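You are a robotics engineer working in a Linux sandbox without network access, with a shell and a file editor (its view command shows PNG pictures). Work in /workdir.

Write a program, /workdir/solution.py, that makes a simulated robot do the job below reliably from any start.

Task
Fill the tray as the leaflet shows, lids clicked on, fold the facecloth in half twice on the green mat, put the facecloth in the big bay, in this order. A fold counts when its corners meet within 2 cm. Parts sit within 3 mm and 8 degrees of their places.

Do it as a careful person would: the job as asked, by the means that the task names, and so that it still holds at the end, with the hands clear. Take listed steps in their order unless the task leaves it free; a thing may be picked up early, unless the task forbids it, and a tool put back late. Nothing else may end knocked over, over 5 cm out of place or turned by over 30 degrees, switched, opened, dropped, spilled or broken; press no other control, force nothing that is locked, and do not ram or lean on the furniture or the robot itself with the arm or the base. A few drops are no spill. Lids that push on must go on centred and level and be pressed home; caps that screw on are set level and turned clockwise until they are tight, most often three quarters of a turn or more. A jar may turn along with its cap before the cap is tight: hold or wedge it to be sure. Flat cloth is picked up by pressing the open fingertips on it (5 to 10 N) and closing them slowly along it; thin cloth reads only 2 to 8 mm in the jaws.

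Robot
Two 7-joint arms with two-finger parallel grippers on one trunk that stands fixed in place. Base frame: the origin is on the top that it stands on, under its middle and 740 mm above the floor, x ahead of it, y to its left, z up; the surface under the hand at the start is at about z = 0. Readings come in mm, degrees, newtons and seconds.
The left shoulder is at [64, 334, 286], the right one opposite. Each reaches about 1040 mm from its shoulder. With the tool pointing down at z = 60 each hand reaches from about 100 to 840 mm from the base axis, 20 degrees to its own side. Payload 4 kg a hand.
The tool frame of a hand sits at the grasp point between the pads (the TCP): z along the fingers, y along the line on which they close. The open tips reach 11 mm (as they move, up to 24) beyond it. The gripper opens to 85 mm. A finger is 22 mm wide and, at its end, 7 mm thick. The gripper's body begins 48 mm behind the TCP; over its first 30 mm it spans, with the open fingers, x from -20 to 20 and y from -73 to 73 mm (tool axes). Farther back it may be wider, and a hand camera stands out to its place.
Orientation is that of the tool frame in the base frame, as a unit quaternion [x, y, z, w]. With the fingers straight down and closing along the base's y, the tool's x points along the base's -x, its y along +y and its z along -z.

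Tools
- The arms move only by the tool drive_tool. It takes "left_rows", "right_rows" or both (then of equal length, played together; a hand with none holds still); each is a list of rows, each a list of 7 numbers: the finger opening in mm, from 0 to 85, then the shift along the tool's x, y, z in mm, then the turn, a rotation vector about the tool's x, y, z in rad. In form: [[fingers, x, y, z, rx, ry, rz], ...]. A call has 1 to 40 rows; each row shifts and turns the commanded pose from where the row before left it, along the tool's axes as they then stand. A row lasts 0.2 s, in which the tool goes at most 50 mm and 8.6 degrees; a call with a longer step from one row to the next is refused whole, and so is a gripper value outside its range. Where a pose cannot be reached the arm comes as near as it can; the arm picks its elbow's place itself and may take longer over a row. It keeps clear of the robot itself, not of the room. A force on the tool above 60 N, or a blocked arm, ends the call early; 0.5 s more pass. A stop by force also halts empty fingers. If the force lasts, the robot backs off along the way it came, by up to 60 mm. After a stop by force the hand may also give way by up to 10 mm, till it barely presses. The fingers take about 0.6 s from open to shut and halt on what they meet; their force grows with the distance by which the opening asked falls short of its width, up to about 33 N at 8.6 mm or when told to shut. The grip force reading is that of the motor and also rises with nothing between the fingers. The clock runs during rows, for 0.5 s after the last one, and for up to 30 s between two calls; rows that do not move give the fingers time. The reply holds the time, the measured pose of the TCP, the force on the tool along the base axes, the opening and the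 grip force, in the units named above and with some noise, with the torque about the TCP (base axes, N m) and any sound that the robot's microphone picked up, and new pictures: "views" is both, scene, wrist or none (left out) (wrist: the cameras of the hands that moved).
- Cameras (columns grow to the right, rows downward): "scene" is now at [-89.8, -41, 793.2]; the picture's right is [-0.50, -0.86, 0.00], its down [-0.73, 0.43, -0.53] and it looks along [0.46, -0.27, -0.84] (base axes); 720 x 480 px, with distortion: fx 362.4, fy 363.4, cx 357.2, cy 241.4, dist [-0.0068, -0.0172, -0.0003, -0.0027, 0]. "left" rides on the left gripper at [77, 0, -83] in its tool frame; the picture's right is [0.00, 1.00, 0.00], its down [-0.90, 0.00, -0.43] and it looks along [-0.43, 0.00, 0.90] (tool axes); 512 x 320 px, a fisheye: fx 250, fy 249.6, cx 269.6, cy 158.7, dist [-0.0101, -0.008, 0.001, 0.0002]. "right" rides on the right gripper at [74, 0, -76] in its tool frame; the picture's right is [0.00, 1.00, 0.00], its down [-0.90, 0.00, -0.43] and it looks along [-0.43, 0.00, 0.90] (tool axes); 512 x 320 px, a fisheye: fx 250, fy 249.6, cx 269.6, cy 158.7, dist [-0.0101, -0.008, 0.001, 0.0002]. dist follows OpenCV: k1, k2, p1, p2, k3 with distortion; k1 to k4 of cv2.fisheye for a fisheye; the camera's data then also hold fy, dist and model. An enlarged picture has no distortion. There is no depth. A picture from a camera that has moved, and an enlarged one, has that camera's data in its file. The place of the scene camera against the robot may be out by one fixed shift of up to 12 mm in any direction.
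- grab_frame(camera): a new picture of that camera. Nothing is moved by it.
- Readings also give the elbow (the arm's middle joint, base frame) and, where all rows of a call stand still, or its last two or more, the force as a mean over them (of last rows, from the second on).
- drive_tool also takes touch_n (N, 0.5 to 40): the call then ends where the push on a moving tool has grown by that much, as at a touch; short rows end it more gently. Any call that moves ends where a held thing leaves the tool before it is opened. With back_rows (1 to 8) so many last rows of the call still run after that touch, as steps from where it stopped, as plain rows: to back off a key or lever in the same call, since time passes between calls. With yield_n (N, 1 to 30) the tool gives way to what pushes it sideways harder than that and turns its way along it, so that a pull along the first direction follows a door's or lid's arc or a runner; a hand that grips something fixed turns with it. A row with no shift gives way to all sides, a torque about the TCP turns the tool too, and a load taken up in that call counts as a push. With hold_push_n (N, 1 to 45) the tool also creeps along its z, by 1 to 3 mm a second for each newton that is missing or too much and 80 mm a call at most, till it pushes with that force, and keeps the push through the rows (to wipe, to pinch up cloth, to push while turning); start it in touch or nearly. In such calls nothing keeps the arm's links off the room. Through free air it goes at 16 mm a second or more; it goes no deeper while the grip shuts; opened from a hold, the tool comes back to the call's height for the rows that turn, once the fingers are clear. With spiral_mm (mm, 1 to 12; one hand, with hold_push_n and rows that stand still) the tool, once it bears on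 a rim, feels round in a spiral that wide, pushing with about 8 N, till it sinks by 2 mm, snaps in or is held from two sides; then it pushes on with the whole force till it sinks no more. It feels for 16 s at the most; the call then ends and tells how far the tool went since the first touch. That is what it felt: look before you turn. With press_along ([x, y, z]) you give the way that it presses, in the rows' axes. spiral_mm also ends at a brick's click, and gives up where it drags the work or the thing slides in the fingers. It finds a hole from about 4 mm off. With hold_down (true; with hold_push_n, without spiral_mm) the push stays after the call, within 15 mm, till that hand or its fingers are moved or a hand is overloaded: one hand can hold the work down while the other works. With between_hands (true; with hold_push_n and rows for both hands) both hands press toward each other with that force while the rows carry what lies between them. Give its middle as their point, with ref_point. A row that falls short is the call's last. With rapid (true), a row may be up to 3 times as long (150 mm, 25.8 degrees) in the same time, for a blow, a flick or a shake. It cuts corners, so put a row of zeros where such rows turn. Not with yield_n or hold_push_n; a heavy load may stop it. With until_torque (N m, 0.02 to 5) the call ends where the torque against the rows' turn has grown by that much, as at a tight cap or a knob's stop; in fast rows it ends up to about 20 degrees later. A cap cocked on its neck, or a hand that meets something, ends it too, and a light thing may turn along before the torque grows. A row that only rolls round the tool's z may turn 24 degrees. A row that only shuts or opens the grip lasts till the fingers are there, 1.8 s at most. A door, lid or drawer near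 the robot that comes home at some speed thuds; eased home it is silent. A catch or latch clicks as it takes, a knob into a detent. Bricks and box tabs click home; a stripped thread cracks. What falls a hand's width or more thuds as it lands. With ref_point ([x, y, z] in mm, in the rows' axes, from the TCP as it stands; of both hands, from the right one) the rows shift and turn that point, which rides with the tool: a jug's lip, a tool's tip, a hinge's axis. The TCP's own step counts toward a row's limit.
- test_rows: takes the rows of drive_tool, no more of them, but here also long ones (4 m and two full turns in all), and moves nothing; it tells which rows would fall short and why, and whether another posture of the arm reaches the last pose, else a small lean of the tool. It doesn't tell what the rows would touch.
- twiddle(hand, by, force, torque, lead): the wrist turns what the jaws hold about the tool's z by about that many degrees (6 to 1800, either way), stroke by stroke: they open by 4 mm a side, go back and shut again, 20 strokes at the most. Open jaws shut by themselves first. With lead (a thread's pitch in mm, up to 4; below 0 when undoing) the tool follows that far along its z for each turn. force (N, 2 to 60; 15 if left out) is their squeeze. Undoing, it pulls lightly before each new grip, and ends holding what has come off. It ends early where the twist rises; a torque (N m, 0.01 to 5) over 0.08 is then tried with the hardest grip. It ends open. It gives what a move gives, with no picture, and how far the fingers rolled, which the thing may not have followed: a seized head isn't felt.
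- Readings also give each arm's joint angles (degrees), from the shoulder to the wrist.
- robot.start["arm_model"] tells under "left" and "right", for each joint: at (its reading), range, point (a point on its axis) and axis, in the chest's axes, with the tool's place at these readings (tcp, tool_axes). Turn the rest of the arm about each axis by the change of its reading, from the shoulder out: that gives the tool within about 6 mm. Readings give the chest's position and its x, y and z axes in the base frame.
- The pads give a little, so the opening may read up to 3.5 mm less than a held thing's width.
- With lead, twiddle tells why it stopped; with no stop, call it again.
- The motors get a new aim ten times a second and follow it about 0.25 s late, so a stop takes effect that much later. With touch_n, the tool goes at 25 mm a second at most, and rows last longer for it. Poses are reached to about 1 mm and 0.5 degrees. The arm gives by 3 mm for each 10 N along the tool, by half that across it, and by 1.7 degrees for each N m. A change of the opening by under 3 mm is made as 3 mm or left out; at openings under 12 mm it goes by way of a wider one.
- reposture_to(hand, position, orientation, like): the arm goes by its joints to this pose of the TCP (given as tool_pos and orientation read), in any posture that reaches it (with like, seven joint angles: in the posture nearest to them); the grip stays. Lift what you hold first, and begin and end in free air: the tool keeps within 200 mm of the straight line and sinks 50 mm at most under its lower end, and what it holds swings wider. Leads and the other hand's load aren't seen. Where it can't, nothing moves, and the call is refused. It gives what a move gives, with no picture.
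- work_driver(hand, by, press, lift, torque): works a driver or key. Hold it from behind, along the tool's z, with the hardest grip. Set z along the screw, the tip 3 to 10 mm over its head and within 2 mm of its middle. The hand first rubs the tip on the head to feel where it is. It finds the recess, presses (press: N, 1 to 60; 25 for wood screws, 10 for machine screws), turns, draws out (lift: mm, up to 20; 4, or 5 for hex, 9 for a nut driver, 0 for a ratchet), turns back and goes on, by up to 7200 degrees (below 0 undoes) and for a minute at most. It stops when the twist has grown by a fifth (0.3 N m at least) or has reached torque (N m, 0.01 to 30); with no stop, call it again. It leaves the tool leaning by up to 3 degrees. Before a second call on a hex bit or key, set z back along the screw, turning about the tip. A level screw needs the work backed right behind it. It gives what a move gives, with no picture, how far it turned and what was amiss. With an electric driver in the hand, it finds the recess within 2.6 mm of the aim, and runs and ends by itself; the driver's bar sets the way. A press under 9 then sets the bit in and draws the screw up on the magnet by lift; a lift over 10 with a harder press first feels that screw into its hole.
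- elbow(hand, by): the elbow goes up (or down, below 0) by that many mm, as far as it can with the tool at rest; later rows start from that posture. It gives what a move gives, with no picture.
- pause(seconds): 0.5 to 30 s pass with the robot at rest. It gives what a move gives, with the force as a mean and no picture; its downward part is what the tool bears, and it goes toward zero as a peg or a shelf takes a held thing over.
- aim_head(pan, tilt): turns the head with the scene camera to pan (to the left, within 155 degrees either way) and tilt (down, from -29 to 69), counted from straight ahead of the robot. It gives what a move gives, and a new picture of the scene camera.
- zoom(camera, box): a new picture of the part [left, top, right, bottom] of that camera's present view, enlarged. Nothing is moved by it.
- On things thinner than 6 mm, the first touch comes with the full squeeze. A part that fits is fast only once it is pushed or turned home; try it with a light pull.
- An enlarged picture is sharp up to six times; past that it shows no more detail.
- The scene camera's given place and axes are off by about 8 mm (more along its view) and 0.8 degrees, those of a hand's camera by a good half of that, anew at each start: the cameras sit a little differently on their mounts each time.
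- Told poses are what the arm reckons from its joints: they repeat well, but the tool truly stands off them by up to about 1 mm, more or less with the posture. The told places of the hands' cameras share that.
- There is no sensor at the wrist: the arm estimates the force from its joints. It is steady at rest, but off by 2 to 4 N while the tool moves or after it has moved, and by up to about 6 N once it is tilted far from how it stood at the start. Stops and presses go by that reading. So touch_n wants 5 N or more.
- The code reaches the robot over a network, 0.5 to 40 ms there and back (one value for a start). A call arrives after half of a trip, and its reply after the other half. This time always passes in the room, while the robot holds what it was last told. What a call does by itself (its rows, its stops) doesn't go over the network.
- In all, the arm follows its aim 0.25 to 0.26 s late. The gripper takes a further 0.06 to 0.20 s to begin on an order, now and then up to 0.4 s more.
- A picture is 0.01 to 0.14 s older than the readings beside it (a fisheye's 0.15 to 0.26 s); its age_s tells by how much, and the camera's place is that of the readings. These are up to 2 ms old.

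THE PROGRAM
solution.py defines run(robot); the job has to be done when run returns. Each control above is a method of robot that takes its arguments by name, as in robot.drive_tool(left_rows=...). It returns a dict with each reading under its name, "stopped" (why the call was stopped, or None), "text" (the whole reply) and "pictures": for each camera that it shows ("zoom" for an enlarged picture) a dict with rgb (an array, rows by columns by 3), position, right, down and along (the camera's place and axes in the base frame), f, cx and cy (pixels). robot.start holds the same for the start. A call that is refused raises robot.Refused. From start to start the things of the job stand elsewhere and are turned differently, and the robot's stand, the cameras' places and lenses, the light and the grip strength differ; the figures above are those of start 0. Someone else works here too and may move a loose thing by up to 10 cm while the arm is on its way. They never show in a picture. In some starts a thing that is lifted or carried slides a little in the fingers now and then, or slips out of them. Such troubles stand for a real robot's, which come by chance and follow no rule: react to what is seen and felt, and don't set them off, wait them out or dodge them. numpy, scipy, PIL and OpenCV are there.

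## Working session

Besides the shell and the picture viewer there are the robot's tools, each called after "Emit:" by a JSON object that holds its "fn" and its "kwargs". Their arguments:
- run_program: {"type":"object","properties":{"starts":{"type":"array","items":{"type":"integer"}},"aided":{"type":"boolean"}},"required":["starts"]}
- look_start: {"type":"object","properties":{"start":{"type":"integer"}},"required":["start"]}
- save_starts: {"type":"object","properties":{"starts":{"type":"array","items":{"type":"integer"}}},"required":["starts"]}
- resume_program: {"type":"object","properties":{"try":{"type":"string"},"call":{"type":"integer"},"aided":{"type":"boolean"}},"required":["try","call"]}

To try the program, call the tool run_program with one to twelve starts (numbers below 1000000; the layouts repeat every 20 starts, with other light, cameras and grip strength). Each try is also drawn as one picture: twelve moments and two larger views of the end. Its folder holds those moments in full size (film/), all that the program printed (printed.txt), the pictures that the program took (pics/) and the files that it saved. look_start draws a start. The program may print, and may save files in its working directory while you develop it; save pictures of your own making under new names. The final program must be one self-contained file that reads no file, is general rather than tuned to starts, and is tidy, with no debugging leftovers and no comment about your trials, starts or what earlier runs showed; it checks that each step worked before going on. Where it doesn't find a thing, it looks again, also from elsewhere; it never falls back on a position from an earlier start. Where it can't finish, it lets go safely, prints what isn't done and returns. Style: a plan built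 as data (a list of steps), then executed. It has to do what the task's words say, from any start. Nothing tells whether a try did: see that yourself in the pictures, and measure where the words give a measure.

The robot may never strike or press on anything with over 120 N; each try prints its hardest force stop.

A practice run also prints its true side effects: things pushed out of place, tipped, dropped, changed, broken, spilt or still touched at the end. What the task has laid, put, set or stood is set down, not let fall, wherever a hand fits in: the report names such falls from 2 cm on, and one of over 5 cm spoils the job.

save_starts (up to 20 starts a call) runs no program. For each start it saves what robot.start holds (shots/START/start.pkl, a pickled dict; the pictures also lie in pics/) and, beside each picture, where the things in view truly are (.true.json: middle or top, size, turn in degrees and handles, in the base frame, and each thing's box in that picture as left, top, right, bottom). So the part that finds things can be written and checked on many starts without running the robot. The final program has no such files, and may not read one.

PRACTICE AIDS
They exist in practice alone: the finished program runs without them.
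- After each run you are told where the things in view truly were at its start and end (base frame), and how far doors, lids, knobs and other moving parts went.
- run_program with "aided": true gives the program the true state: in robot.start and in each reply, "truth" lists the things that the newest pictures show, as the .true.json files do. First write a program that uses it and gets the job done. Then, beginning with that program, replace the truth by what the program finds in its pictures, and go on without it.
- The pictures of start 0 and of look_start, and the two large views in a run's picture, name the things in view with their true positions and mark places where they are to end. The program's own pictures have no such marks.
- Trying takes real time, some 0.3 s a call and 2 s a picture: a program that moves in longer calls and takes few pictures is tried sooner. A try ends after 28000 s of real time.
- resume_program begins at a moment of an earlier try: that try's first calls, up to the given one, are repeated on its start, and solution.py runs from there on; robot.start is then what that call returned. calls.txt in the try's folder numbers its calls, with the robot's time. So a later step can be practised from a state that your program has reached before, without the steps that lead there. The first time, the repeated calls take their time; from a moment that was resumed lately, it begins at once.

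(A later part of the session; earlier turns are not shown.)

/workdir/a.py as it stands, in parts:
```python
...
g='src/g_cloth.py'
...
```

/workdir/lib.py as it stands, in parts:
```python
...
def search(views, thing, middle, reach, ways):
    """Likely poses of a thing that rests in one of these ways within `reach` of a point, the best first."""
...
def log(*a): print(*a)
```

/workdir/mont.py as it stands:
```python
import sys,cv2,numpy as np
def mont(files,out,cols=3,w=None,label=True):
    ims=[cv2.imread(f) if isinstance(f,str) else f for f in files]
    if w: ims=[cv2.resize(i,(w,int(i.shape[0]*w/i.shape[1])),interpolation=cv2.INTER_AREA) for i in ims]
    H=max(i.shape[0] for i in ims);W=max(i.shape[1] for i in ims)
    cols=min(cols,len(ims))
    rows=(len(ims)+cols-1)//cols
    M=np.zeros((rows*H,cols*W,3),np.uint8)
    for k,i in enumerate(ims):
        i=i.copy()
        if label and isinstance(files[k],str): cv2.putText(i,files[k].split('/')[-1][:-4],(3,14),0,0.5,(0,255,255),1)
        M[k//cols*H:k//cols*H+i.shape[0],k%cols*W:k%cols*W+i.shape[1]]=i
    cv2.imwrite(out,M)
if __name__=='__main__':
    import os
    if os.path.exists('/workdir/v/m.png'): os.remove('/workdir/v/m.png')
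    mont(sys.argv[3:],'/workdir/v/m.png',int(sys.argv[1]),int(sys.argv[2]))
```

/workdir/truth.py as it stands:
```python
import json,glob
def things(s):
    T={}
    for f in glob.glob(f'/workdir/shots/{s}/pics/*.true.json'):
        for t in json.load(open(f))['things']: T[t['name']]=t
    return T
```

```bash
cd /workdir; cat src/b_robot.py; cat dev/common.py; cat dev/e14.py dev/e17.py dev/e6.py
```

```text
# ---------------------------------------------------------------- the robot

UPPER_ARM, FOREARM, WRIST_TO_TCP = 421.0, 314.0, 309.5
ROW_TIME = 0.2
FAST, STEADY, CARRYING, SLOW = 230.0, 130.0, 90.0, 50.0


def tip_reach(opening):
    """How far the fingertips stand beyond the TCP at this opening."""
    return float(np.interp(opening, [0, 20, 40, 60, 70, 85], [24.0, 24.1, 22.5, 19.0, 16.4, 11.0]))


class Hand:
    def __init__(self, rig, side):
        self.rig, self.side = rig, side
        start = rig.robot.start
        points = np.array(start["arm_model"][side]["point"]) + start["chest position"]
        self.shoulder = at_height(points[0], points[1][2])
        self.lens = start["pictures"][side]
        self.camera = self.pose.inverse @ Pose(self.lens["position"], camera_axes(self.lens))
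        self.wrist = wrist_shape(self.camera.at)
        self.mount = np.zeros(6)
        self.table_tint = usual_tint(self.lens["rgb"])
        self.fingers = 85.0

    @property
    def other(self):
        return self.rig.left if self is self.rig.right else self.rig.right

    def reading(self, name):
        return np.array(self.rig.readings[f"{self.side}_{name}"], float)

    @property
    def pose(self):
        return Pose(self.reading("tool_pos"), Rotation.from_quat(self.reading("orientation")).as_matrix())

    @property
    def width(self):
        return float(self.reading("width"))

    @property
    def force(self):
        return self.reading("ft_force")

    def outward(self, point):
        return heading(np.asarray(point) - self.shoulder)

    def wrist_angles(self, pose):
        """The forearm's twist, the wrist's bend and the hand's roll at this pose, with the elbow up."""
        span = pose @ [0, 0, -WRIST_TO_TCP] - self.shoulder
        length, out = norm(span), toward(heading(span))
        cosine = (length ** 2 + FOREARM ** 2 - UPPER_ARM ** 2) / (2 * length * FOREARM)
        dip = np.arccos(np.clip(cosine, -1, 1)) - np.arcsin(span[2] / length)
        forearm = [-UP * np.cos(dip) - out * np.sin(dip), [-out[1], out[0], 0], out * np.cos(dip) - UP * np.sin(dip)]
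        (_, _, xz), (_, _, yz), (zx, zy, zz) = np.array(forearm) @ pose.axes
        return np.degrees([np.arctan2(yz, xz), np.arccos(np.clip(zz, -1, 1)), np.arctan2(zy, zx)])

    def roll(self, pose):
        """How far the camera is turned from facing away from the shoulder; the joint ends at 175."""
        return self.wrist_angles(pose)[2]

    def slack(self, pose):
        """The least room, in mm or degrees, that the joints have at this pose."""
        length = norm(pose @ [0, 0, -WRIST_TO_TCP] - self.shoulder)
        twist, bend, roll = np.abs(self.wrist_angles(pose))
        return min(UPPER_ARM + FOREARM - 6 - length, length - 262, 110 - twist, 114 - bend, bend - 12, 155 - roll)

    def leaned(self, point, facing, room=8):
        """The most upright pose at this point that the arm reaches with some room."""
        poses = [Pose(point, hand_axes(facing, sign * lean, self.outward(point)))
                 for lean in range(0, 61, 3) for sign in (-1, 1)]
        return next((p for p in poses if self.slack(p) >= room), None) or max(poses, key=self.slack)

    def drawn_in(self, pose):
        """This pose, drawn toward the shoulder as far as the arm's length asks."""
        span = pose @ [0, 0, -WRIST_TO_TCP] - self.shoulder
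        excess = norm(span[:2]) - np.sqrt(max((UPPER_ARM + FOREARM - 11) ** 2 - span[2] ** 2, 0))
        return pose.shifted(-toward(heading(span)) * max(excess, 0))

    def between(self, start, goal):
        """The straight way between two poses as a function of the share gone, and its turn in degrees."""
        (facing, lean), (goal_facing, goal_lean) = split_axes(start.axes), split_axes(goal.axes)
        rolled = self.roll(goal) - self.roll(start)
        swing = rolled + wrap(goal_facing - facing - rolled)

        def pose_at(share):
            return Pose(start.at + (goal.at - start.at) * share,
                        turn(lean + (goal_lean - lean) * share) @ hand_axes(facing + swing * share))
        return pose_at, abs(swing) * 0.3 + np.hypot(swing * 0.7, np.degrees(norm(goal_lean - lean)))

    def move(self, *poses, speed=FAST, fingers=None, rest=0, **options):
        if fingers is not None:
            self.fingers = float(np.clip(fingers, 0, 85))
        return self.rig.move({self: poses}, speed, rest, **options)

    def shift(self, by, **options):
        return self.move(self.pose.shifted(by), **options)

    def settle_at(self, pose, within=0.35):
        """Goes to a pose nearby and takes out what is left of the error."""
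        for _ in range(3):
            if norm(self.pose.at - pose.at) < within and self.pose.angle_to(pose) < 0.4:
                break
            self.move(pose, speed=SLOW, rest=1)

    def tuck_elbow(self):
        """Turns an elbow that has drifted back to its place, a little away from the other arm."""
        angles = self.reading("joint angles")
        drift = angles[2] - (40 if self is self.rig.left else -10)
        if abs(drift) > 28:
            like = angles - drift * np.array([0.75, 0, 1, 0, -0.3, 0, 0])
            with contextlib.suppress(StepFailed):
                self.rig.call("reposture_to", hand=self.side, position=self.reading("tool_pos").tolist(),
                              orientation=self.reading("orientation").tolist(), like=like.tolist())
            log('  tuck', self.side, angles.round(), self.reading("joint angles").round())

    def set_fingers(self, opening, rows=1, rest=1, **options):
        steps = list(np.linspace(min(self.width, 85), opening, rows + 1)[1:]) + [opening] * rest
        self.fingers = float(opening)
        return self.rig.drive({self: [[w, 0, 0, 0, 0, 0, 0] for w in np.clip(steps, 0, 85)]}, **options)

    def stay(self, rows, **options):
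        return self.rig.drive({self: [[self.fingers, 0, 0, 0, 0, 0, 0]] * rows}, **options)

    def press_down(self, force, rows, **options):
        return self.stay(rows, hold_push_n=force, press_along=(-UP @ self.pose.axes).tolist(), **options)

    def bodies(self):
        return [(gripper_shape(round(self.width)), self.pose), (self.wrist, self.pose)]

    def gap_to_other(self, pose, other_pose=None, limit=30.0):
        """The room between both hands at these poses."""
        for pair in itertools.product(*((gripper_shape(40), hand.wrist) for hand in (self, self.other))):
            limit = gap_between(pair[0], pose, pair[1], other_pose or self.other.pose, limit)
        return limit

    def look(self, point=None, radius=None):
        """An enlarged picture around a point, or a wide one of all that lies before the fingers."""
        height, width = self.lens["rgb"].shape[:2]
        middle, half = np.array([self.lens["cx"], 140.0]), 140.0
        if point is not None:
            local = (self.pose @ self.camera).inverse @ point - self.mount[:3]
            off_axis = np.arctan2(norm(local[:2]), local[2])
            middle = unit(local[:2]) * off_axis * self.lens["f"] + [self.lens["cx"], self.lens["cy"]]
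            half = float(np.clip(self.lens["f"] * np.arctan2(radius, norm(local)), 36, 150))
        middle = np.clip(middle, half, [width - half, height - half])
        box = [int(round(v)) for v in (*(middle - half), *(middle + half))]
        return View(self.rig.call("zoom", camera=self.side, box=box)["pictures"]["zoom"], self)


class Rig:
    """The robot with its latest readings."""

    def __init__(self, robot):
        self.robot = robot
        self.readings = dict(robot.start)
        self.clicks = 0
        self.left, self.right = Hand(self, "left"), Hand(self, "right")

    def call(self, name, **arguments):
        try:
            reply = getattr(self.robot, name)(**arguments)
        except self.robot.Refused as refusal:
            raise StepFailed(f"the robot refused {name}: {refusal}") from None
        self.readings.update(reply)
        self.clicks += any(sound in str(reply.get("heard")) for sound in ("click", "snap"))
        return reply

    def drive(self, rows, **options):
        """Plays rows for one hand or both; returns the reply of the last call made."""
        for first in range(0, len(next(iter(rows.values()))), 40):
            lists = {f"{hand.side}_rows": np.array(r[first:first + 40], float).tolist() for hand, r in rows.items()}
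            reply = self.call("drive_tool", **lists, **options)
            if reply["stopped"]:
                break
        return reply

    def move(self, paths, speed=FAST, rest=0, **options):
        """Takes each hand through its poses, all in step, easing in and out."""
        last = {hand: hand.pose for hand in paths}
        rows = {hand: [] for hand in paths}
        legs = list(zip(*paths.values()))
        for number, goals in enumerate(legs):
            ways = {hand: hand.between(last[hand], goal) for hand, goal in zip(paths, goals)}
            count = max(max(norm(way(1).at - way(0).at) / (speed * ROW_TIME), angle / np.clip(speed / 20, 3, 7.5))
                        for way, angle in ways.values())
            steps = [1.0] * max(1, int(np.ceil(count)))
            if speed > SLOW and count > 0.6:
                steps = [0.45] * (number == 0) + steps + [0.6, 0.25] * (number == len(legs) - 1)
            for share in np.cumsum(steps) / sum(steps):
                for hand, (way, _) in ways.items():
                    pose = way(share)
                    rows[hand].append([hand.fingers, *(last[hand].inverse @ pose.at),
                                       *turn_between(last[hand].axes, pose.axes)])
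                    last[hand] = pose
        for hand in paths:
            rows[hand] += [[hand.fingers, 0, 0, 0, 0, 0, 0]] * rest
        return self.drive(rows, **options)

# ---- dev only
import re,pickle,time,traceback
np.set_printoptions(precision=1,suppress=True,linewidth=200)
def log(*a):
    with open('log.txt','a') as f: print(re.sub(r'(?<=\S) +',' ',' '.join(str(round(x,2) if isinstance(x,float) else x) for x in a)).replace('[ ','[').replace(' ]',']'),file=f)
def uv(u,v,z=0): return np.array([(u+v)*.70711,(v-u)*.70711,z])
def touv(p): p=np.asarray(p,float); return np.stack([(p[...,0]-p[...,1])*.70711,(p[...,0]+p[...,1])*.70711,p[...,2]],-1)
NCALL=[0]; CAP=[1e9]; T0=time.time()
_call=Rig.call
def _dcall(self,name,**a):
    NCALL[0]+=1
    if time.time()-T0>CAP[0]: raise TimeoutError
    r=_call(self,name,**a)
    if r['stopped'] and 'as much as was asked' not in r['stopped']: log('  STOP',NCALL[0],r['stopped'])
    for k in r:
        if k not in ('stopped','text','t','truth','pictures','chest position','chest axes','head pan, tilt') and not k.startswith(('left_','right_')) and 'joints allow' not in k and 'so far' not in k and 'stopped in' not in k and 'as much as was asked' not in str(r[k]) and name not in ('test_rows','zoom','grab_frame'): log('  #',NCALL[0],k,':',r[k])
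    return r
Rig.call=_dcall
_look=Hand.look
def _dlook(self,*a,**k):
    v=_look(self,*a,**k); v.n=NCALL[0]
    with open('views.pkl','ab') as f:
        pickle.dump(dict(n=v.n,side=self.side,f=v.f,middle=v.middle,told_eye=v.told_eye,told_axes=v.told_axes,mount=v.mount.copy(),table_tint=v.table_tint.copy(),tool=(v.tool.at,v.tool.axes),opening=v.opening,other=[(h.pose.at,h.pose.axes,h.width,h.camera.at) for h in (self.rig.left,self.rig.right) if h is not self][0],truth=self.rig.readings.get('truth'),args=a,tag=TAG[0]),f)
    return v
Hand.look=_dlook
TAG=['']
def truth(rig,n):
    for t in rig.readings.get('truth') or []:
        if t['name']==n: return t
def tcloth(rig,tag=''):
    t=truth(rig,'facecloth')
    if t: log('  cloth',tag,NCALL[0],rig.readings['t'],touv(t['own_corners']).round().astype(int).tolist(),t['lies_open'],t['top_z'],'w',rig.left.width,rig.right.width)
    return t and np.array(t['own_corners'])
import os
START=int(os.getcwd().split('start')[-1].split('_')[0]) if 'start' in os.getcwd() else -1
def off(a,b): return 'd%s r%s'%(a.at-b.at,np.degrees(Rotation.from_matrix(a.axes@b.axes.T).as_rotvec()))
def terr(rig,thing,pose):
    t=truth(rig,thing.name)
    if not t: return 'TRUE ?'
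    return 'TRUE%s yaw %.0f tilt %s/%.0f'%(pose@thing.shape.middle-(t.get('centre') or t['top']),wrap(pose.yaw-t['yaw'],thing.period or 1e-3),t.get('tilt'),pose.tilt)
def save(bench,tag):
    r=bench.rig
    with open('state.pkl','ab') as f: pickle.dump(dict(tag=tag,n=NCALL[0],carriers={a.name:b.name for a,b in bench.carriers.items()},t=r.readings['t'],poses={k.name:(p.at,p.axes) for k,p in bench.poses.items()},hands=[(h.mount,h.table_tint,h.fingers) for h in (r.left,r.right)]),f)
def cloth_truth(bench):
    t=truth(bench.rig,'facecloth')
    if not t: return 'n%d'%NCALL[0]
    c=bench.poses[MAT].inverse@np.array(t['own_corners']); D=np.linalg.norm(c-np.roll(c,-1,0),axis=1)
    g=' '.join('%s%d:%.0f'%(h.side[0],np.argmin(d),d.min()) for h in (bench.rig.left,bench.rig.right) if h.fingers==0 for d in [np.linalg.norm(c-fingertips(bench,h),axis=1)])
    return 'n%d T%s D%s open %s top %s %s'%(NCALL[0],str(c.round().astype(int).tolist()).replace(' ',''),D.round().astype(int),t['lies_open'],t['top_z'],g)
def show_spread(bench,s):
    return 'area %.2f '%(s.area/9e4)+' '.join('(%.0f,%.0f|%.1f)'%(*t.at[:2],t.squareness) for t in s.tips)+' '+cloth_truth(bench)

def begin(robot):
    """A bench for a fresh or a resumed try."""
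    import base64,zlib,types
    if robot.start['t']<0.5:
        first=dict(robot.start); first['pictures']={k:{a:b for a,b in p.items() if a!='rgb'} for k,p in first['pictures'].items()}
        pickle.dump(first,open('first.pkl','wb')); return Bench(Rig(robot))
    first,states=pickle.loads(zlib.decompress(base64.b64decode(SAVED)))[START]
    pickle.dump(first,open('first.pkl','wb'))
    for p in first['pictures'].values(): p['rgb']=np.random.randint(0,255,(320,512,3)).astype(np.uint8)
    rig=Rig(types.SimpleNamespace(start=first)); rig.robot=robot; rig.readings.update(robot.start); bench=Bench(rig)
    states=[s for s in states if s['t']<=robot.start['t']+.01]; st=states[-1]
    with open('state.pkl','ab') as f:
        for s in states: pickle.dump(s,f)
    ALL={t.name:t for t in globals().values() if isinstance(t,Thing)}
    bench.poses.update({ALL[k]:Pose(*v) for k,v in st['poses'].items()}); bench.carriers={ALL[a]:ALL[b] for a,b in st.get('carriers',{}).items()}
    for h,(m,t,f) in zip((rig.left,rig.right),st['hands']): h.mount[:]=m; h.table_tint[:]=t; h.fingers=0.0 if h.width<10 else min(h.width,85.0)
    log('RESUMED',st['tag'],st['t'],robot.start['t'],os.getcwd())
    return bench
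def true_scene(bench):
    bench.poses[MAT]=standing(173,-251,0,-45); bench.poses[TRAY]=standing(400,-484,0,-45)

def peek(bench,point,radius,name=''):
    """scene zoom round a point of the mat's frame"""
    rig=bench.rig; c=pickle.load(open('first.pkl','rb'))['pictures']['scene']
    L=(bench.poses[MAT]@point-c['position'])@camera_axes(c); m=L[:2]/L[2]*c['f']+[c['cx'],c['cy']]; h=max(c['f']*radius/L[2],20)
    m=np.clip(m,[1.5*h,h],[720-1.5*h,480-h])
    im=rig.call('zoom',camera='scene',box=[int(v) for v in (m[0]-1.5*h,m[1]-h,m[0]+1.5*h,m[1]+h)])['pictures']['zoom']['rgb']
    with open('views.pkl','ab') as f: pickle.dump(dict(side='scene'),f)
    cv2.imwrite('p%03d%s.png'%(NCALL[0],name),np.asarray(im,np.uint8)[:,:,::-1])
def snap(bench,hand,point,radius,name=''):
    v=hand.look(bench.poses[MAT]@point,radius); cv2.imwrite('p%03d%s.png'%(NCALL[0],name),v.rgb[:,:,::-1]); return v
def true_gap(bench):
    t=truth(bench.rig,'facecloth')
    if not t: return 'n%d'%NCALL[0]
    c=np.array(t['own_corners'])[:,:2]; return 'true %s n%d'%(np.sort([norm(a-b) for a,b in itertools.combinations(c,2)]).round().astype(int),NCALL[0])
CAP[0]=2700
def run(robot):
    bench=begin(robot)
    def do(f,*a):
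        TAG[0]=f.__name__; r=f(bench,*a); log(f.__name__,NCALL[0],bench.rig.readings['t'],time.time()-T0); save(bench,f.__name__); return r
    try:
        for f in (find_tray,find_leaflet,post_watcher): do(f)
        h=bench.rig.right; p=bench.poses[TRAY]@[30,0,264]; bench.travel(h,h.leaned(p,h.outward(p)))
        for h in (bench.rig.right,bench.rig.left):
            a=h.reading('joint angles'); e=h.reading('elbow'); r=bench.rig.call('elbow',hand=h.side,by=100); log('elbow',a,e,h.reading('joint angles'),h.reading('elbow'),r['t'])
        do(find_mat); do(first_fold); do(second_fold); do(stow_cloth)
    except Exception: log(traceback.format_exc()[-400:])
    log('END',bench.rig.readings['t'],time.time()-T0)

CAP[0]=5400
_run=run
def run(robot):
    first=dict(robot.start); first['pictures']={k:{a:b for a,b in p.items() if a!='rgb'} for k,p in first['pictures'].items()}
    pickle.dump(first,open('first.pkl','wb'))
    try: _run(robot)
    except Exception: log(traceback.format_exc()[-900:])
def run(robot):
    bench=Bench(Rig(robot)); h=bench.rig.right; bad=[]
    try:
        for f in (find_tray,find_leaflet,find_parts,post_watcher):
            TAG[0]=f.__name__; f(bench); log(f.__name__,bench.rig.readings['t'],time.time()-T0)
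        save(bench,'found')
        for s in SEATS:
            TAG[0]=s.part.name
            if s.base in bad: continue
            try: put_in_place(bench,s)
            except StepFailed as e: log('FAILED',e); bad.append(s.part)
            save(bench,s.part.name)
    except Exception: log(traceback.format_exc())
    log('END',bench.rig.readings['t'],time.time()-T0)
```

```bash
cd /workdir; cat fc.py | head -40; python3 fc.py 032 033 034 2>&1 | tail -40; cat fe.py | head -30; python3 fe.py 033 034 2>&1 | tail -30
```

```text
"""fold-2 analysis: corners relative to the lowest one; x toward the spine, y beyond the hem"""
import sys,re,glob,numpy as np,itertools
def T(l):
    m=re.search(r'T(\[\[.*?\]\])',l); return np.array(eval(m[1]),float) if m else None
mp=lambda c:max(np.linalg.norm((a-b)[:2]) for a,b in itertools.combinations(c,2))
for f in sorted(sum((glob.glob(f'runs/{r}*/log.txt') for r in sys.argv[1:]),[])):
    L=open(f).read().split('\n')
    for i,l in enumerate(L):
        if not l.startswith('GAP 12'): continue
        j=max(k for k in range(i) if L[k].startswith('  led') and len(re.findall(r'\b[lr](\d):(\d+)',L[k]))==2 and int(re.findall(r'\b[lr](\d):(\d+)',L[k])[0][1])<50); g=re.findall(r'\b[lr](\d):(\d+)',L[j])
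        tl,tr=int(g[0][0]),int(g[1][0]); bl=(2*tl-tr)%4; br=(2*tr-tl)%4
        p=max(k for k in range(i) if L[k].startswith('  pinch'))
        c0=next(T(L[k]) for k in range(p-1,0,-1) if T(L[k]) is not None); c1=next(T(L[k]) for k in range(i,0,-1) if T(L[k]) is not None)
        h=T(L[max(k for k in range(i) if L[k].startswith('  led'))])
        x=(c0[br]-c0[bl])[:2]; x/=np.linalg.norm(x); R=np.array([x,[-x[1],x[0]]])
        r=lambda c,a,b,R=R:'%3.0f %3.0f'%tuple(R@(c[a]-c[b])[:2])
        out=f"{f[5:8]} {f.split('start')[1].split('/')[0]} f1 L {r(c0,tl,bl)} R {r(c0,tr,br)} | w {re.search(r' w (\S+)',L[p])[1]} held TR {r(h,tr,bl)} BR {r(h,br,bl)} | TL {r(c1,tl,bl)} TR {r(c1,tr,bl)} BR {r(c1,br,bl)} z {c1[tr,2]:.0f} {c1[br,2]:.0f} max {mp(c1):2.0f} meas {float(l.split()[2]):2.0f}"
        for k in range(i+1,len(L)):
            if L[k].startswith(('GAP','stage')): break
            if L[k].startswith('STOWED'):
                c2=next(T(L[q]) for q in range(k,0,-1) if T(L[q]) is not None); E=np.eye(2)
                out+=f" | TL {r(c2,tl,bl,E)} TR {r(c2,tr,bl,E)} BR {r(c2,br,bl,E)} max {mp(c2):2.0f} meas {float(L[k].split()[1]):2.0f}"; break
        print(out)
033 144 f1 L  -4   2 R  -5  11 | w 9.2 held TR  60  -3 BR  68 -16 | TL  -5   2 TR -17   4 BR  -5  -1 z 13 20 max 17 meas 13
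033 144 f1 L  -4   2 R  -5  11 | w 9.2 held TR  60  -3 BR  68 -16 | TL  -5   2 TR -17   3 BR  -4  -1 z 13 20 max 17 meas 12 | TL  -3   1 TR  -8   0 BR   6  -4 max 15 meas 14
033 145 f1 L  -2  13 R  -4   6 | w 7.5 held TR  40  22 BR  84   1 | TL  -2  16 TR   6  25 BR  21  22 z 6 19 max 30 meas 24
033 145 f1 L  -2  13 R  -4   6 | w 7.5 held TR  40  22 BR  84   1 | TL  -3  15 TR   6  24 BR  21  21 z 5 18 max 29 meas 23 | TL   5  15 TR  15  22 BR  35  17 max 39 meas 32
033 146 f1 L   1   9 R   0   9 | w 7.7 held TR  65  14 BR  76   1 | TL   1   9 TR  -4  18 BR  15  14 z 12 21 max 21 meas 18
033 146 f1 L   1   9 R   0   9 | w 7.7 held TR  65  14 BR  76   1 | TL   1   8 TR  -5  17 BR  14  14 z 12 21 max 20 meas 18 | TL   0   9 TR   1  17 BR  22  14 max 26 meas 22
033 148 f1 L  -2   6 R  -0   9 | w 8.3 held TR  65   6 BR  72  -3 | TL  -2   6 TR  -9  13 BR  10   6 z 15 21 max 20 meas 17
033 148 f1 L  -2   6 R  -0   9 | w 8.3 held TR  65   6 BR  72  -3 | TL  -2   6 TR  -9  12 BR  10   8 z 14 20 max 19 meas 16 | TL   0   5 TR   0   8 BR  19   8 max 21 meas 19
033 149 f1 L   3   5 R   3  10 | w 7.0 held TR  66   5 BR  70  -7 | TL   3   6 TR  -9   8 BR  12   2 z 15 21 max 22 meas 20
033 149 f1 L   3   5 R   3  10 | w 7.0 held TR  66   5 BR  70  -7 | TL   2   6 TR  -9   8 BR  12   2 z 15 21 max 22 meas 21 | TL   4   6 TR  -7   8 BR  21   5 max 28 meas 25
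033 150 f1 L  -9 -66 R  14 -53 | w 8.8 held TR   5 -21 BR  78  44 | TL  -5 -69 TR  -4 -20 BR  45  49 z 15 3 max 128 meas 14
033 150 f1 L  -9 -66 R  14 -53 | w 8.8 held TR   5 -21 BR  78  44 | TL  -7 -69 TR  -3 -20 BR  47  51 z 14 3 max 132 meas 14 | TL   6 -70 TR   1 -27 BR  37  48 max 122 meas 15
033 151 f1 L  -2   6 R  -5   8 | w 8.5 held TR  69   6 BR  83 -29 | TL  -4   7 TR  31  15 BR  64   4 z 44 39 max 68 meas 80
033 151 f1 L  -2   6 R  -5   8 | w 8.5 held TR  69   6 BR  83 -29 | TL  -3   5 TR -16   3 BR  77   3 z 13 31 max 93 meas 58 | TL  -3   6 TR -13   5 BR   2   2 max 15 meas 15
033 152 f1 L  -5   4 R  -7   7 | w 9.3 held TR  53   7 BR  67  -7 | TL  -6   7 TR  -3   7 BR   7   4 z 16 24 max 14 meas 14
033 152 f1 L  -5   4 R  -7   7 | w 9.3 held TR  53   7 BR  67  -7 | TL  -6   7 TR  -2   8 BR   8   6 z 16 24 max 14 meas 12 | TL   3   6 TR   5   5 BR  20   6 max 21 meas 21
033 153 f1 L  -1   7 R   1  12 | w 8.4 held TR  70   9 BR  76  -3 | TL  -2   7 TR  -8  15 BR  11  10 z 14 20 max 19 meas 16
033 153 f1 L  -1   7 R   1  12 | w 8.4 held TR  70   9 BR  76  -3 | TL  -2   7 TR  -8  15 BR  11  13 z 14 20 max 19 meas 16 | TL  -1   7 TR  -1  12 BR  16   4 max 19 meas 16
033 154 f1 L  -0   9 R   1   9 | w 8.4 held TR  69  13 BR  71   5 | TL   1  10 TR  -5  15 BR  15  10 z 15 21 max 20 meas 18
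033 154 f1 L  -0   9 R   1   9 | w 8.4 held TR  69  13 BR  71   5 | TL   1  10 TR  -4  15 BR  16  13 z 15 20 max 21 meas 19 | TL   1  10 TR   1  14 BR  20   7 max 21 meas 21
033 155 f1 L  -0   6 R   2   5 | w 7.0 held TR  66   5 BR  68  -1 | TL  -0   6 TR -14   7 BR   8   5 z 15 22 max 22 meas 20
033 155 f1 L  -0   6 R   2   5 | w 7.0 held TR  66   5 BR  68  -1 | TL  -0   6 TR -13   6 BR   8   5 z 15 22 max 21 meas 20 | TL   5   8 TR -11   6 BR  17   8 max 28 meas 26
034 157 f1 L  -6  -2 R  -9   4 | w 8.0 held TR  63  -3 BR  79 -22 | TL  -5   1 TR -17   1 BR  -8  -0 z 14 20 max 17 meas 13
034 157 f1 L  -6  -2 R  -9   4 | w 8.0 held TR  63  -3 BR  79 -22 | TL  -5   1 TR -18   1 BR  -9  -1 z 13 20 max 18 meas 12
034 157 f1 L  -6  -2 R  -9   4 | w 8.0 held TR  63  -3 BR  79 -22 | TL  -5   1 TR -15   1 BR  -0   3 z 15 20 max 15 meas 14 | TL   0  -3 TR  -8  -3 BR   7   1 max 16 meas 15
034 158 f1 L -10  -5 R  -8   4 | w 7.7 held TR  72  -1 BR  80 -12 | TL  -8  -5 TR -15   2 BR  -2   2 z 13 23 max 15 meas 12
034 158 f1 L -10  -5 R  -8   4 | w 7.7 held TR  72  -1 BR  80 -12 | TL  -8  -5 TR -15   3 BR  -3   3 z 12 23 max 15 meas 12
034 158 f1 L -10  -5 R  -8   4 | w 7.7 held TR  72  -1 BR  80 -12 | TL  -8  -5 TR -12   2 BR   4   2 z 14 23 max 16 meas 16 | TL  -3  -3 TR  -6   4 BR  11   7 max 17 meas 16
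034 161 f1 L -11  -7 R -11   2 | w 7.7 held TR  47  -3 BR  74 -28 | TL -11  -8 TR -16  -7 BR -11  -8 z 13 19 max 17 meas  8
034 161 f1 L -11  -7 R -11   2 | w 7.7 held TR  47  -3 BR  74 -28 | TL -11  -8 TR -16  -7 BR -11  -8 z 12 19 max 17 meas  7
034 161 f1 L -11  -7 R -11   2 | w 7.7 held TR  47  -3 BR  74 -28 | TL -11  -8 TR -16  -8 BR  -8  -8 z 13 20 max 18 meas 10 | TL  -7  -6 TR -13  -6 BR  -1  -7 max 14 meas 11
034 162 f1 L  -4  -4 R -12   5 | w 7.9 held TR  68   2 BR  82 -15 | TL  -5  -5 TR   2   2 BR  12  -0 z 19 24 max 18 meas 16
034 162 f1 L  -4  -4 R -12   5 | w 7.9 held TR  68   2 BR  82 -15 | TL  -4  -4 TR   3   3 BR  13   2 z 18 24 max 18 meas 15
034 162 f1 L  -4  -4 R -12   5 | w 7.9 held TR  68   2 BR  82 -15 | TL  -4  -4 TR   2   3 BR  17   4 z 20 23 max 22 meas 19 | TL  -1  -5 TR  15   3 BR  30   6 max 33 meas 29
034 163 f1 L -11  -6 R -10   5 | w 8.1 held TR  62  -4 BR  66 -10 | TL  -8  -6 TR -10  -4 BR   7  -4 z 16 21 max 17 meas 17
034 163 f1 L -11  -6 R -10   5 | w 8.1 held TR  62  -4 BR  66 -10 | TL  -8  -6 TR -10  -4 BR   7  -4 z 16 21 max 17 meas 17
034 163 f1 L -11  -6 R -10   5 | w 8.1 held TR  62  -4 BR  66 -10 | TL  -8  -6 TR -10  -4 BR   7  -4 z 16 21 max 17 meas 16 | TL  -1  -2 TR  -1   0 BR  19   5 max 21 meas 20
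034 169 f1 L   1 -50 R -13   6 | w 8.1 held TR  54  -1 BR  95 -19 | TL   1 -54 TR  14  -3 BR  20  -3 z 9 15 max 54 meas 22
034 169 f1 L   1 -50 R -13   6 | w 8.1 held TR  54  -1 BR  95 -19 | TL  -0 -54 TR  14  -3 BR  20  -3 z 9 15 max 55 meas 21
034 169 f1 L   1 -50 R -13   6 | w 8.1 held TR  54  -1 BR  95 -19 | TL  -0 -57 TR  15  -3 BR  23  -3 z 9 14 max 59 meas 23 | TL   4 -58 TR  19  -9 BR  26  -7 max 58 meas 29
"""fold-2 pinch geometry against the truth"""
import sys,re,glob,numpy as np,itertools
def T(l):
    m=re.search(r'T(\[\[.*?\]\])',l); return np.array(eval(m[1]),float) if m else None
rows=[]
for f in sorted(sum((glob.glob(f'runs/{r}*/log.txt') for r in sys.argv[1:]),[])):
    L=open(f).read().split('\n'); seen=set()
    for i,l in enumerate(L):
        if not l.startswith('GAP 12'): continue
        j=max(k for k in range(i) if L[k].startswith('  led') and len(re.findall(r'\b[lr](\d):(\d+)',L[k]))==2 and int(re.findall(r'\b[lr](\d):(\d+)',L[k])[0][1])<50); g=re.findall(r'\b[lr](\d):(\d+)',L[j])
        tl,tr=int(g[0][0]),int(g[1][0]); bl=(2*tl-tr)%4; br=(2*tr-tl)%4
        p=max(k for k in range(i) if L[k].startswith('  pinch'))
        if p in seen: continue
        seen.add(p)
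        c0=next(T(L[k]) for k in range(p-1,0,-1) if T(L[k]) is not None); c1=next(T(L[k]) for k in range(i,0,-1) if T(L[k]) is not None)
        x=(c0[br]-c0[bl])[:2]; x/=np.linalg.norm(x); R=np.array([x,[-x[1],x[0]]])
        pt=lambda l:np.array(re.search(r'\[(.*?)\]',l)[1].split(),float)
        k=next(k for k in range(p,i) if L[k].startswith('  corner'))
        if 'None' in L[k][:20]: continue
        cs=pt(L[k]); P=R@(pt(L[p])-c0[br,:2]); ref=R@(cs-c1[bl,:2]); end=58.5 if '029' in f else 56.5
        B=R@(c1[br,:2]-cs); Tr=R@(c1[tr,:2]-cs)
        rows.append((P[0],f"{f[5:8]} {f.split('start')[1][:3]} p-BR {P[0]:3.0f} {P[1]+60:3.0f} TR-BR {(R@(c0[tr]-c0[br])[:2])[0]:3.0f} t {float(L[p-1].split()[1]):4.1f} w {re.search(r' w (\S+)',L[p])[1]} cz BR {T(L[p])[br,2]:2.0f} TR {T(L[p])[tr,2]:2.0f} ref-BL {ref[0]:3.0f} {ref[1]:3.0f} | BR-ref {B[0]:3.0f} {B[1]:3.0f} (y+p {B[1]+P[1]+60:3.0f}) TR-ref {Tr[0]:3.0f}"))
for _,r in sorted(rows): print(r)
033 148 p-BR   2  -2 TR-BR  -0 t  0.3 w 8.3 cz BR 24 TR 36 ref-BL  -7   4 | BR-ref  17   2 (y+p   0) TR-ref  -2
033 153 p-BR   3   1 TR-BR   1 t  0.5 w 8.4 cz BR 19 TR 45 ref-BL  -7   6 | BR-ref  18   4 (y+p   5) TR-ref  -0
034 158 p-BR   3   2 TR-BR  -8 t  0.7 w 7.7 cz BR  3 TR 18 ref-BL  -7  -1 | BR-ref   5   3 (y+p   5) TR-ref  -8
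034 163 p-BR   3   3 TR-BR -10 t  0.5 w 8.1 cz BR 12 TR 26 ref-BL  -9  -1 | BR-ref  16  -2 (y+p   0) TR-ref  -1
033 144 p-BR   4   3 TR-BR  -5 t  0.3 w 9.2 cz BR 15 TR 34 ref-BL -11   1 | BR-ref   6  -2 (y+p   1) TR-ref  -6
034 157 p-BR   4   1 TR-BR  -9 t  0.3 w 8.0 cz BR 15 TR 23 ref-BL  -9  -0 | BR-ref   2  -0 (y+p   1) TR-ref  -8
034 161 p-BR   4   0 TR-BR -11 t  0.5 w 7.7 cz BR  4 TR 32 ref-BL -11  -4 | BR-ref   0  -4 (y+p  -4) TR-ref  -5
033 151 p-BR   4   1 TR-BR  -5 t  0.5 w 8.5 cz BR  3 TR  5 ref-BL  -8   4 | BR-ref  72  -1 (y+p   0) TR-ref  39
034 169 p-BR   4  -0 TR-BR -13 t  0.4 w 8.1 cz BR  5 TR 39 ref-BL   3  -0 | BR-ref  17  -3 (y+p  -3) TR-ref  11
033 154 p-BR   5   1 TR-BR   1 t  0.3 w 8.4 cz BR 16 TR 21 ref-BL  -3   9 | BR-ref  18   1 (y+p   1) TR-ref  -2
033 152 p-BR   5   2 TR-BR  -7 t  0.4 w 9.3 cz BR 15 TR 31 ref-BL -14   3 | BR-ref  21   1 (y+p   3) TR-ref  10
034 162 p-BR   5   1 TR-BR -12 t  0.5 w 7.9 cz BR  6 TR 31 ref-BL  -7  -0 | BR-ref  19   0 (y+p   1) TR-ref   9
033 155 p-BR   5  -6 TR-BR   2 t  0.5 w 7.0 cz BR 23 TR 29 ref-BL  -6   3 | BR-ref  14   2 (y+p  -4) TR-ref  -8
033 146 p-BR   6  -5 TR-BR   0 t  0.4 w 7.7 cz BR  9 TR 38 ref-BL  -5   7 | BR-ref  20   7 (y+p   3) TR-ref   1
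033 145 p-BR   8   4 TR-BR  -4 t  0.4 w 7.5 cz BR  3 TR 36 ref-BL -10  15 | BR-ref  30   7 (y+p  11) TR-ref  16
033 149 p-BR   8   6 TR-BR   3 t  0.5 w 7.0 cz BR 10 TR 28 ref-BL  -6   5 | BR-ref  18  -3 (y+p   3) TR-ref  -3
033 150 p-BR  14 -54 TR-BR  14 t  5.2 w 8.8 cz BR  3 TR 28 ref-BL   7   1 | BR-ref  38  47 (y+p  -7) TR-ref -12
```

```bash
cd /workdir; cat > fg.py <<'EOF'
"""stow analysis: x offsets (toward the spine) of TL,TR,BR from BL before the pinch, after it, held at the end, released"""
import sys,re,glob,numpy as np,itertools
def T(l):
    m=re.search(r'T(\[\[.*?\]\])',l); return np.array(eval(m[1]),float) if m else None
for f in sorted(sum((glob.glob(f'runs/{r}*/log.txt') for r in sys.argv[1:]),[])):
    L=open(f).read().split('\n')
    for i,l in enumerate(L):
        if not l.startswith(('STOWED','SMOOTHED 12')): continue
        j=max(k for k in range(i) if L[k].startswith('  led') and len(re.findall(r'\b[lr](\d):(\d+)',L[k]))==2 and int(re.findall(r'\b[lr](\d):(\d+)',L[k])[0][1])<50); g=re.findall(r'\b[lr](\d):(\d+)',L[j])
        tl,tr=int(g[0][0]),int(g[1][0]); bl=(2*tl-tr)%4; br=(2*tr-tl)%4
        p=max(k for k in range(i) if L[k].startswith('  pinch'))
        cs=[next(T(L[k]) for k in range(p-1,0,-1) if T(L[k]) is not None),T(L[p])]+[T(L[k]) for k in range(p,i) if L[k].startswith('  led')]+[next(T(L[k]) for k in range(i,0,-1) if T(L[k]) is not None)]
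        print(f[5:8],f.split('start')[1][:3],l[:4],'t',L[p-1].split()[1],'w',re.search(r' w (\S+)',L[p])[1],'BLmove %3.0f'%(cs[1][bl,0]-cs[0][bl,0]),' | '.join(' '.join('%3.0f'%(c[k,0]-c[bl,0]) for k in (tl,tr,br)) for c in cs if c is not None),'z',cs[-1][[bl,tl,tr,br],2].astype(int))
EOF
python3 fg.py 029 032 033 034
```

```text
029 101 STOW t 5.67 w 9.9 BLmove   3  -7 -18  -9 |  -8 -19  -8 |  -2 -14  -2 |  -2 -14  -2 z [11 16 21 34]
029 102 STOW t 5.25 w 8.7 BLmove   0  -5   2   5 |  -4   2   6 |  -3   6  14 |  -4   5  13 z [11 21 17 26]
029 104 STOW t 5.11 w 8.7 BLmove   0  -7  -6   1 |  -6  -6   3 |   0  -3   6 |   0  -3   8 z [13 19 24 31]
029 105 STOW t 5.56 w 11.6 BLmove   1   0  -8  -5 |  -1  -9  -5 |   0  -3   1 |   0  -3   0 z [11 17 22 29]
029 107 STOW t 4.9 w 8.5 BLmove   1  -7 -22  -8 |  -7 -21  -8 |  -4 -19  -5 |  -4 -19  -6 z [11 15 17 26]
029 110 STOW t 5.56 w 9.6 BLmove   1  -8 -20 -10 |  -8 -20  -8 |  -1 -13   7 |  -2 -13   6 z [11 16 17 28]
029 112 STOW t 5.46 w 11.2 BLmove  -1  -6  -5  10 |  -7  -5  10 |   0   3  17 |   0   2  18 z [11 17 24 32]
029 115 STOW t 5.7 w 14.7 BLmove   1   2  -1  16 |   2  -2  14 |   5   4  20 |   5   4  20 z [11 18 26 37]
029 117 STOW t 5.08 w 9.2 BLmove   2  -5  -1   8 |  -7  -3   7 |  -1  -1   8 |  -1  -1  10 z [11 17 22 28]
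032 132 SMOO t 5.46 w 8.4 BLmove   0   0 -20  -6 |   0 -19  -3 |   0 -19  -5 |  -1 -14   0 |  -2 -15   1 z [ 3 11 12 22]
032 132 STOW t 4.58 w 8.4 BLmove  -2  -2 -15   1 |   0 -14   4 |   5  -3  15 |   4  -4  14 z [11 18 22 29]
032 135 SMOO t 5.15 w 8.7 BLmove  -1  -9 -11  -4 | -10 -10  -1 |  -9 -13  -6 |  -9 -10   0 |  -8  -9   1 z [ 3 12 17 27]
032 136 STOW t 5.35 w 11.2 BLmove   0   0 -11  -2 |   0 -12   0 |  -1  -7   6 |  -1  -7   7 z [11 16 23 29]
032 138 SMOO t 5.09 w 8.0 BLmove   5  -7 -15  -3 |  -9 -17  -5 | -10 -19  -9 |  -9 -17  -5 |  -9 -18  -5 z [ 4 10 14 21]
032 140 SMOO t 5.56 w 9.2 BLmove   1   2 -12  15 |   2 -10  16 |   2 -12  12 |   2  -7  19 |   2  -7  19 z [ 3  8 20 26]
032 140 SMOO t 4.98 w 8.4 BLmove   0   1 -13   1 |   0 -14   2 |   0 -15  -2 |   0 -11   4 |   0 -12   4 z [ 3 10 16 24]
032 142 STOW t 5.97 w 9.6 BLmove   0  -3  -7   6 |  -4  -6   6 |  -2  -2  11 |  -2  -2  12 z [11 16 21 27]
032 143 STOW t 5.46 w 9.9 BLmove   1  -4  -7   4 |  -4  -8   3 |   1  -1  11 |   1  -1  12 z [14 19 23 28]
033 144 STOW t 6.13 w 11.1 BLmove  -1  -5 -17  -4 |  -4 -16  -1 |  -3  -8   7 |  -3  -8   6 z [11 17 22 28]
033 145 STOW t 4.88 w 7.2 BLmove   0  -5   3  18 |  -5   2  20 |   5  15  35 |   5  15  35 z [11 20 30 27]
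033 146 STOW t 5.65 w 8.3 BLmove  -1   0  -8  12 |   0  -7  13 |   0   1  22 |   0   1  22 z [11 16 21 28]
033 148 STOW t 5.57 w 9.6 BLmove   0  -3 -10   9 |  -3 -10   9 |   0   0  19 |   0   0  19 z [11 17 23 29]
033 149 STOW t 5.44 w 8.0 BLmove  -2   1 -10  12 |   2 -10  13 |   4  -6  22 |   4  -7  21 z [12 15 24 30]
033 150 STOW t 9.95 w 13.2 BLmove  -4 -10  -4  49 | -10  -4  48 |   6   1  36 |   6   1  37 z [12 22 24 11]
033 151 STOW t 5.34 w 9.2 BLmove   1  -4 -16  76 |  -5 -16  78 |  -3 -13   2 |  -3 -13   2 z [11 17 22 29]
033 152 STOW t 5.24 w 14.7 BLmove  -1  -7  -3   7 |  -6  -4   8 |   3   6  20 |   3   5  20 z [12 16 25 30]
033 153 STOW t 5.38 w 10.5 BLmove   1  -3  -9  10 |  -3  -8  11 |  -1  -1  17 |  -1  -1  16 z [11 16 22 29]
033 154 STOW t 5.56 w 11.0 BLmove  -1   0  -5  15 |   0  -5  16 |   1   1  21 |   1   1  20 z [11 17 23 28]
033 155 STOW t 5.46 w 8.3 BLmove  -2  -1 -14   7 |   0 -15   8 |   5 -11  18 |   5 -11  17 z [12 15 23 30]
034 157 STOW t 5.87 w 10.8 BLmove   2  -5 -15   0 |  -6 -17  -1 |   0  -8   7 |   0  -8   7 z [11 17 23 28]
034 158 STOW t 5.84 w 8.8 BLmove   2  -8 -12   4 |  -8 -12   3 |  -3  -6  11 |  -3  -6  11 z [11 16 21 30]
034 161 STOW t 5.66 w 8.8 BLmove   0 -11 -16  -8 |  -9 -15  -5 |  -7 -11   0 |  -7 -13  -1 z [11 16 22 28]
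034 162 STOW t 5.65 w 8.9 BLmove  -3  -4   2  17 |  -3   3  18 |  -1  16  31 |  -1  15  30 z [12 18 24 30]
034 163 STOW t 5.76 w 9.2 BLmove   1  -8 -10   7 |  -8  -9   8 |  -1  -1  16 |  -1  -1  19 z [11 17 24 30]
034 169 STOW t 5.54 w 9.2 BLmove  -1   0  15  23 |   0  15  22 |   5  20  27 |   4  19  26 z [12 38 17 22]
```

```bash
cd /workdir; cat off.py t9.py sv.py; grep -h -A1 -B2 '  spine' runs/034_start157/log.txt | cut -c1-200
```

```text
import pickle,glob,json,sys,types,time
from lib import *
import lib
from mont import mont
np.set_printoptions(precision=2,suppress=True,linewidth=200)
def load(run):
    run=run if run.startswith('/') or run.startswith('runs') else 'runs/'+run
    files=sorted(glob.glob(run+'/pics/*_zoom.png'),key=lambda f:int(f.split('/')[-1].split('_')[0])); recs=[]
    with open(run+'/views.pkl','rb') as f:
        while True:
            try: recs.append(pickle.load(f))
            except EOFError: break
    files=files[-len(recs):] if len(files)>len(recs) else files
    TT={}; out=[]; mounts={'left':np.zeros(6),'right':np.zeros(6)}
    for r,fn in zip(recs,files):
        if r['side']=='scene': continue
        v=View.__new__(View); v.__dict__.update(r); v.file=fn
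        v.rgb=cv2.imread(fn)[:,:,::-1].copy(); v.tool=Pose(*r['tool']); mounts[r['side']][:]=r['mount']; v.mount=mounts[r['side']]
        v.memo={}; o=r.get('other'); v.other_hand=[(gripper_shape(round(o[2])),Pose(*o[:2])),(wrist_shape(o[3]),Pose(*o[:2]))] if o else []
        if 'table_tint' not in r: v.table_tint=TT.setdefault(r['side'],usual_tint(cv2.imread(run+f'/pics/000_{r["side"]}.png')[:,:,::-1]))
        out.append(v)
    return out
def tpose(v,name,z=None):
    for t in v.truth:
        if t['name']==name:
            c=t.get('centre',t.get('top')); return standing(c[0],c[1],t.get('foot_top_z',[0])[0],t['yaw'])
def draw(v,items,scale=1,sp=0.7):
    im=cv2.resize(v.rgb[:,:,::-1],None,fx=scale,fy=scale,interpolation=cv2.INTER_CUBIC).copy()
    for shape,pose in items:
        p,_=shape.outline(pose.inverse@v.eye,sp)
        for x,y in (v.project(pose@p)+.5)*scale-.5:
            if 0<=x<im.shape[1]-1 and 0<=y<im.shape[0]-1: im[int(round(y)),int(round(x))]=(255,0,255)
    return im
def uv(u,v,z=0): return np.array([(u+v)*.70711,(v-u)*.70711,z])
def touv(p): p=np.asarray(p,float); return np.stack([(p[...,0]-p[...,1])*.70711,(p[...,0]+p[...,1])*.70711,p[...,2]],-1)
import os
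try: os.remove('/workdir/v/m.png')
except OSError: pass
from off import *
from truth import things
import pickle
def states(run):
    out=[]
    with open(f'runs/{run}/state.pkl','rb') as f:
        while True:
            try: out.append(pickle.load(f))
            except EOFError: return out
ALL={t.name:t for t in vars(lib).values() if isinstance(t,Thing)}
def bench_at(run,tag):
    s=int(run.split('start')[1].split('_')[0])%20
    robot=types.SimpleNamespace(start=pickle.load(open(f'shots/{s}/start.pkl','rb')))
    b=Bench(Rig(robot))
    st=[x for x in states(run) if x['tag']==tag][0]
    b.poses={ALL[k]:Pose(*v) for k,v in st['poses'].items()}
    return b
if __name__=='__main__':
    b=bench_at('012_start6','soap bar'); h=b.rig.right
    for k,p in b.poses.items(): print(k.name,p.at,p.yaw,p.tilt)
    seat=SEATS[2]; g=LID.grips[0]
    for pitch in (0,-8,8,-16,16):
        for fl in (0,1):
            gr=g.pose(pitch,fl)
            print(pitch,fl,plan_putting(b,h,seat,g,gr.inverse)[0],plan_putting(b,h,Stopover(LID),g,gr.inverse)[0],plan_taking(b,h,LID,g,gr)[0], [(k.name,round(gap_between(gripper_shape(69),b.poses[LID]@gr,k.shape,p),1)) for k,p in b.poses.items() if gap_between(gripper_shape(69),b.poses[LID]@gr,k.shape,p)<10])
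"""sv.py COLS run:n,n ... raw views with true corners"""
from t9 import *
ims=[]
for arg in sys.argv[2:]:
    run,ns=arg.split(':'); run=run.replace('/','_start')
    for v in load(run):
        if str(v.n) in ns.split(','):
            im=v.rgb[:,:,::-1].copy()
            t=[t for t in v.truth or [] if t['name']=='facecloth']
            if t:
                for k,p in enumerate(v.project(np.array(t[0]['own_corners']))): cv2.circle(im,tuple(int(round(x)) for x in p),2,[(255,0,0),(0,255,255),(0,0,0),(255,255,0)][k],-1)
            cv2.putText(im,f'{run[9:]}:{v.n}',(3,14),0,0.5,(0,255,255),1); ims.append(im)
mont(ims,'v/m.png',int(sys.argv[1]),min(512,1560//int(sys.argv[1])))
  led (8.0, 3) n122 T[[-129,175,4],[-134,173,10],[-22,163,94],[-11,142,87]] D[8 140 25 148] open 0.27 top 100.0 r3:52
  corner right [-139.5 174.2] n123 T[[-129,175,4],[-134,173,10],[-22,163,94],[-11,142,87]] D[8 140 25 148] open 0.27 top 100.0 r3:52
  spine 124
  led (8.0, 0) n125 T[[-129,175,3],[-135,174,9],[-66,168,47],[-51,148,46]] D[8 79 24 93] open 0.24 top 60.0 r3:53
  corner right [-137.9 175.5] n126 T[[-129,175,3],[-135,174,9],[-66,168,47],[-51,148,46]] D[8 79 24 93] open 0.24 top 60.0 r3:53
  spine 127
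  tuck right [2. 17. 35. 98. -10. 69. 21.] [-26. 15. -1. 97. 0. 68. 10.]
```

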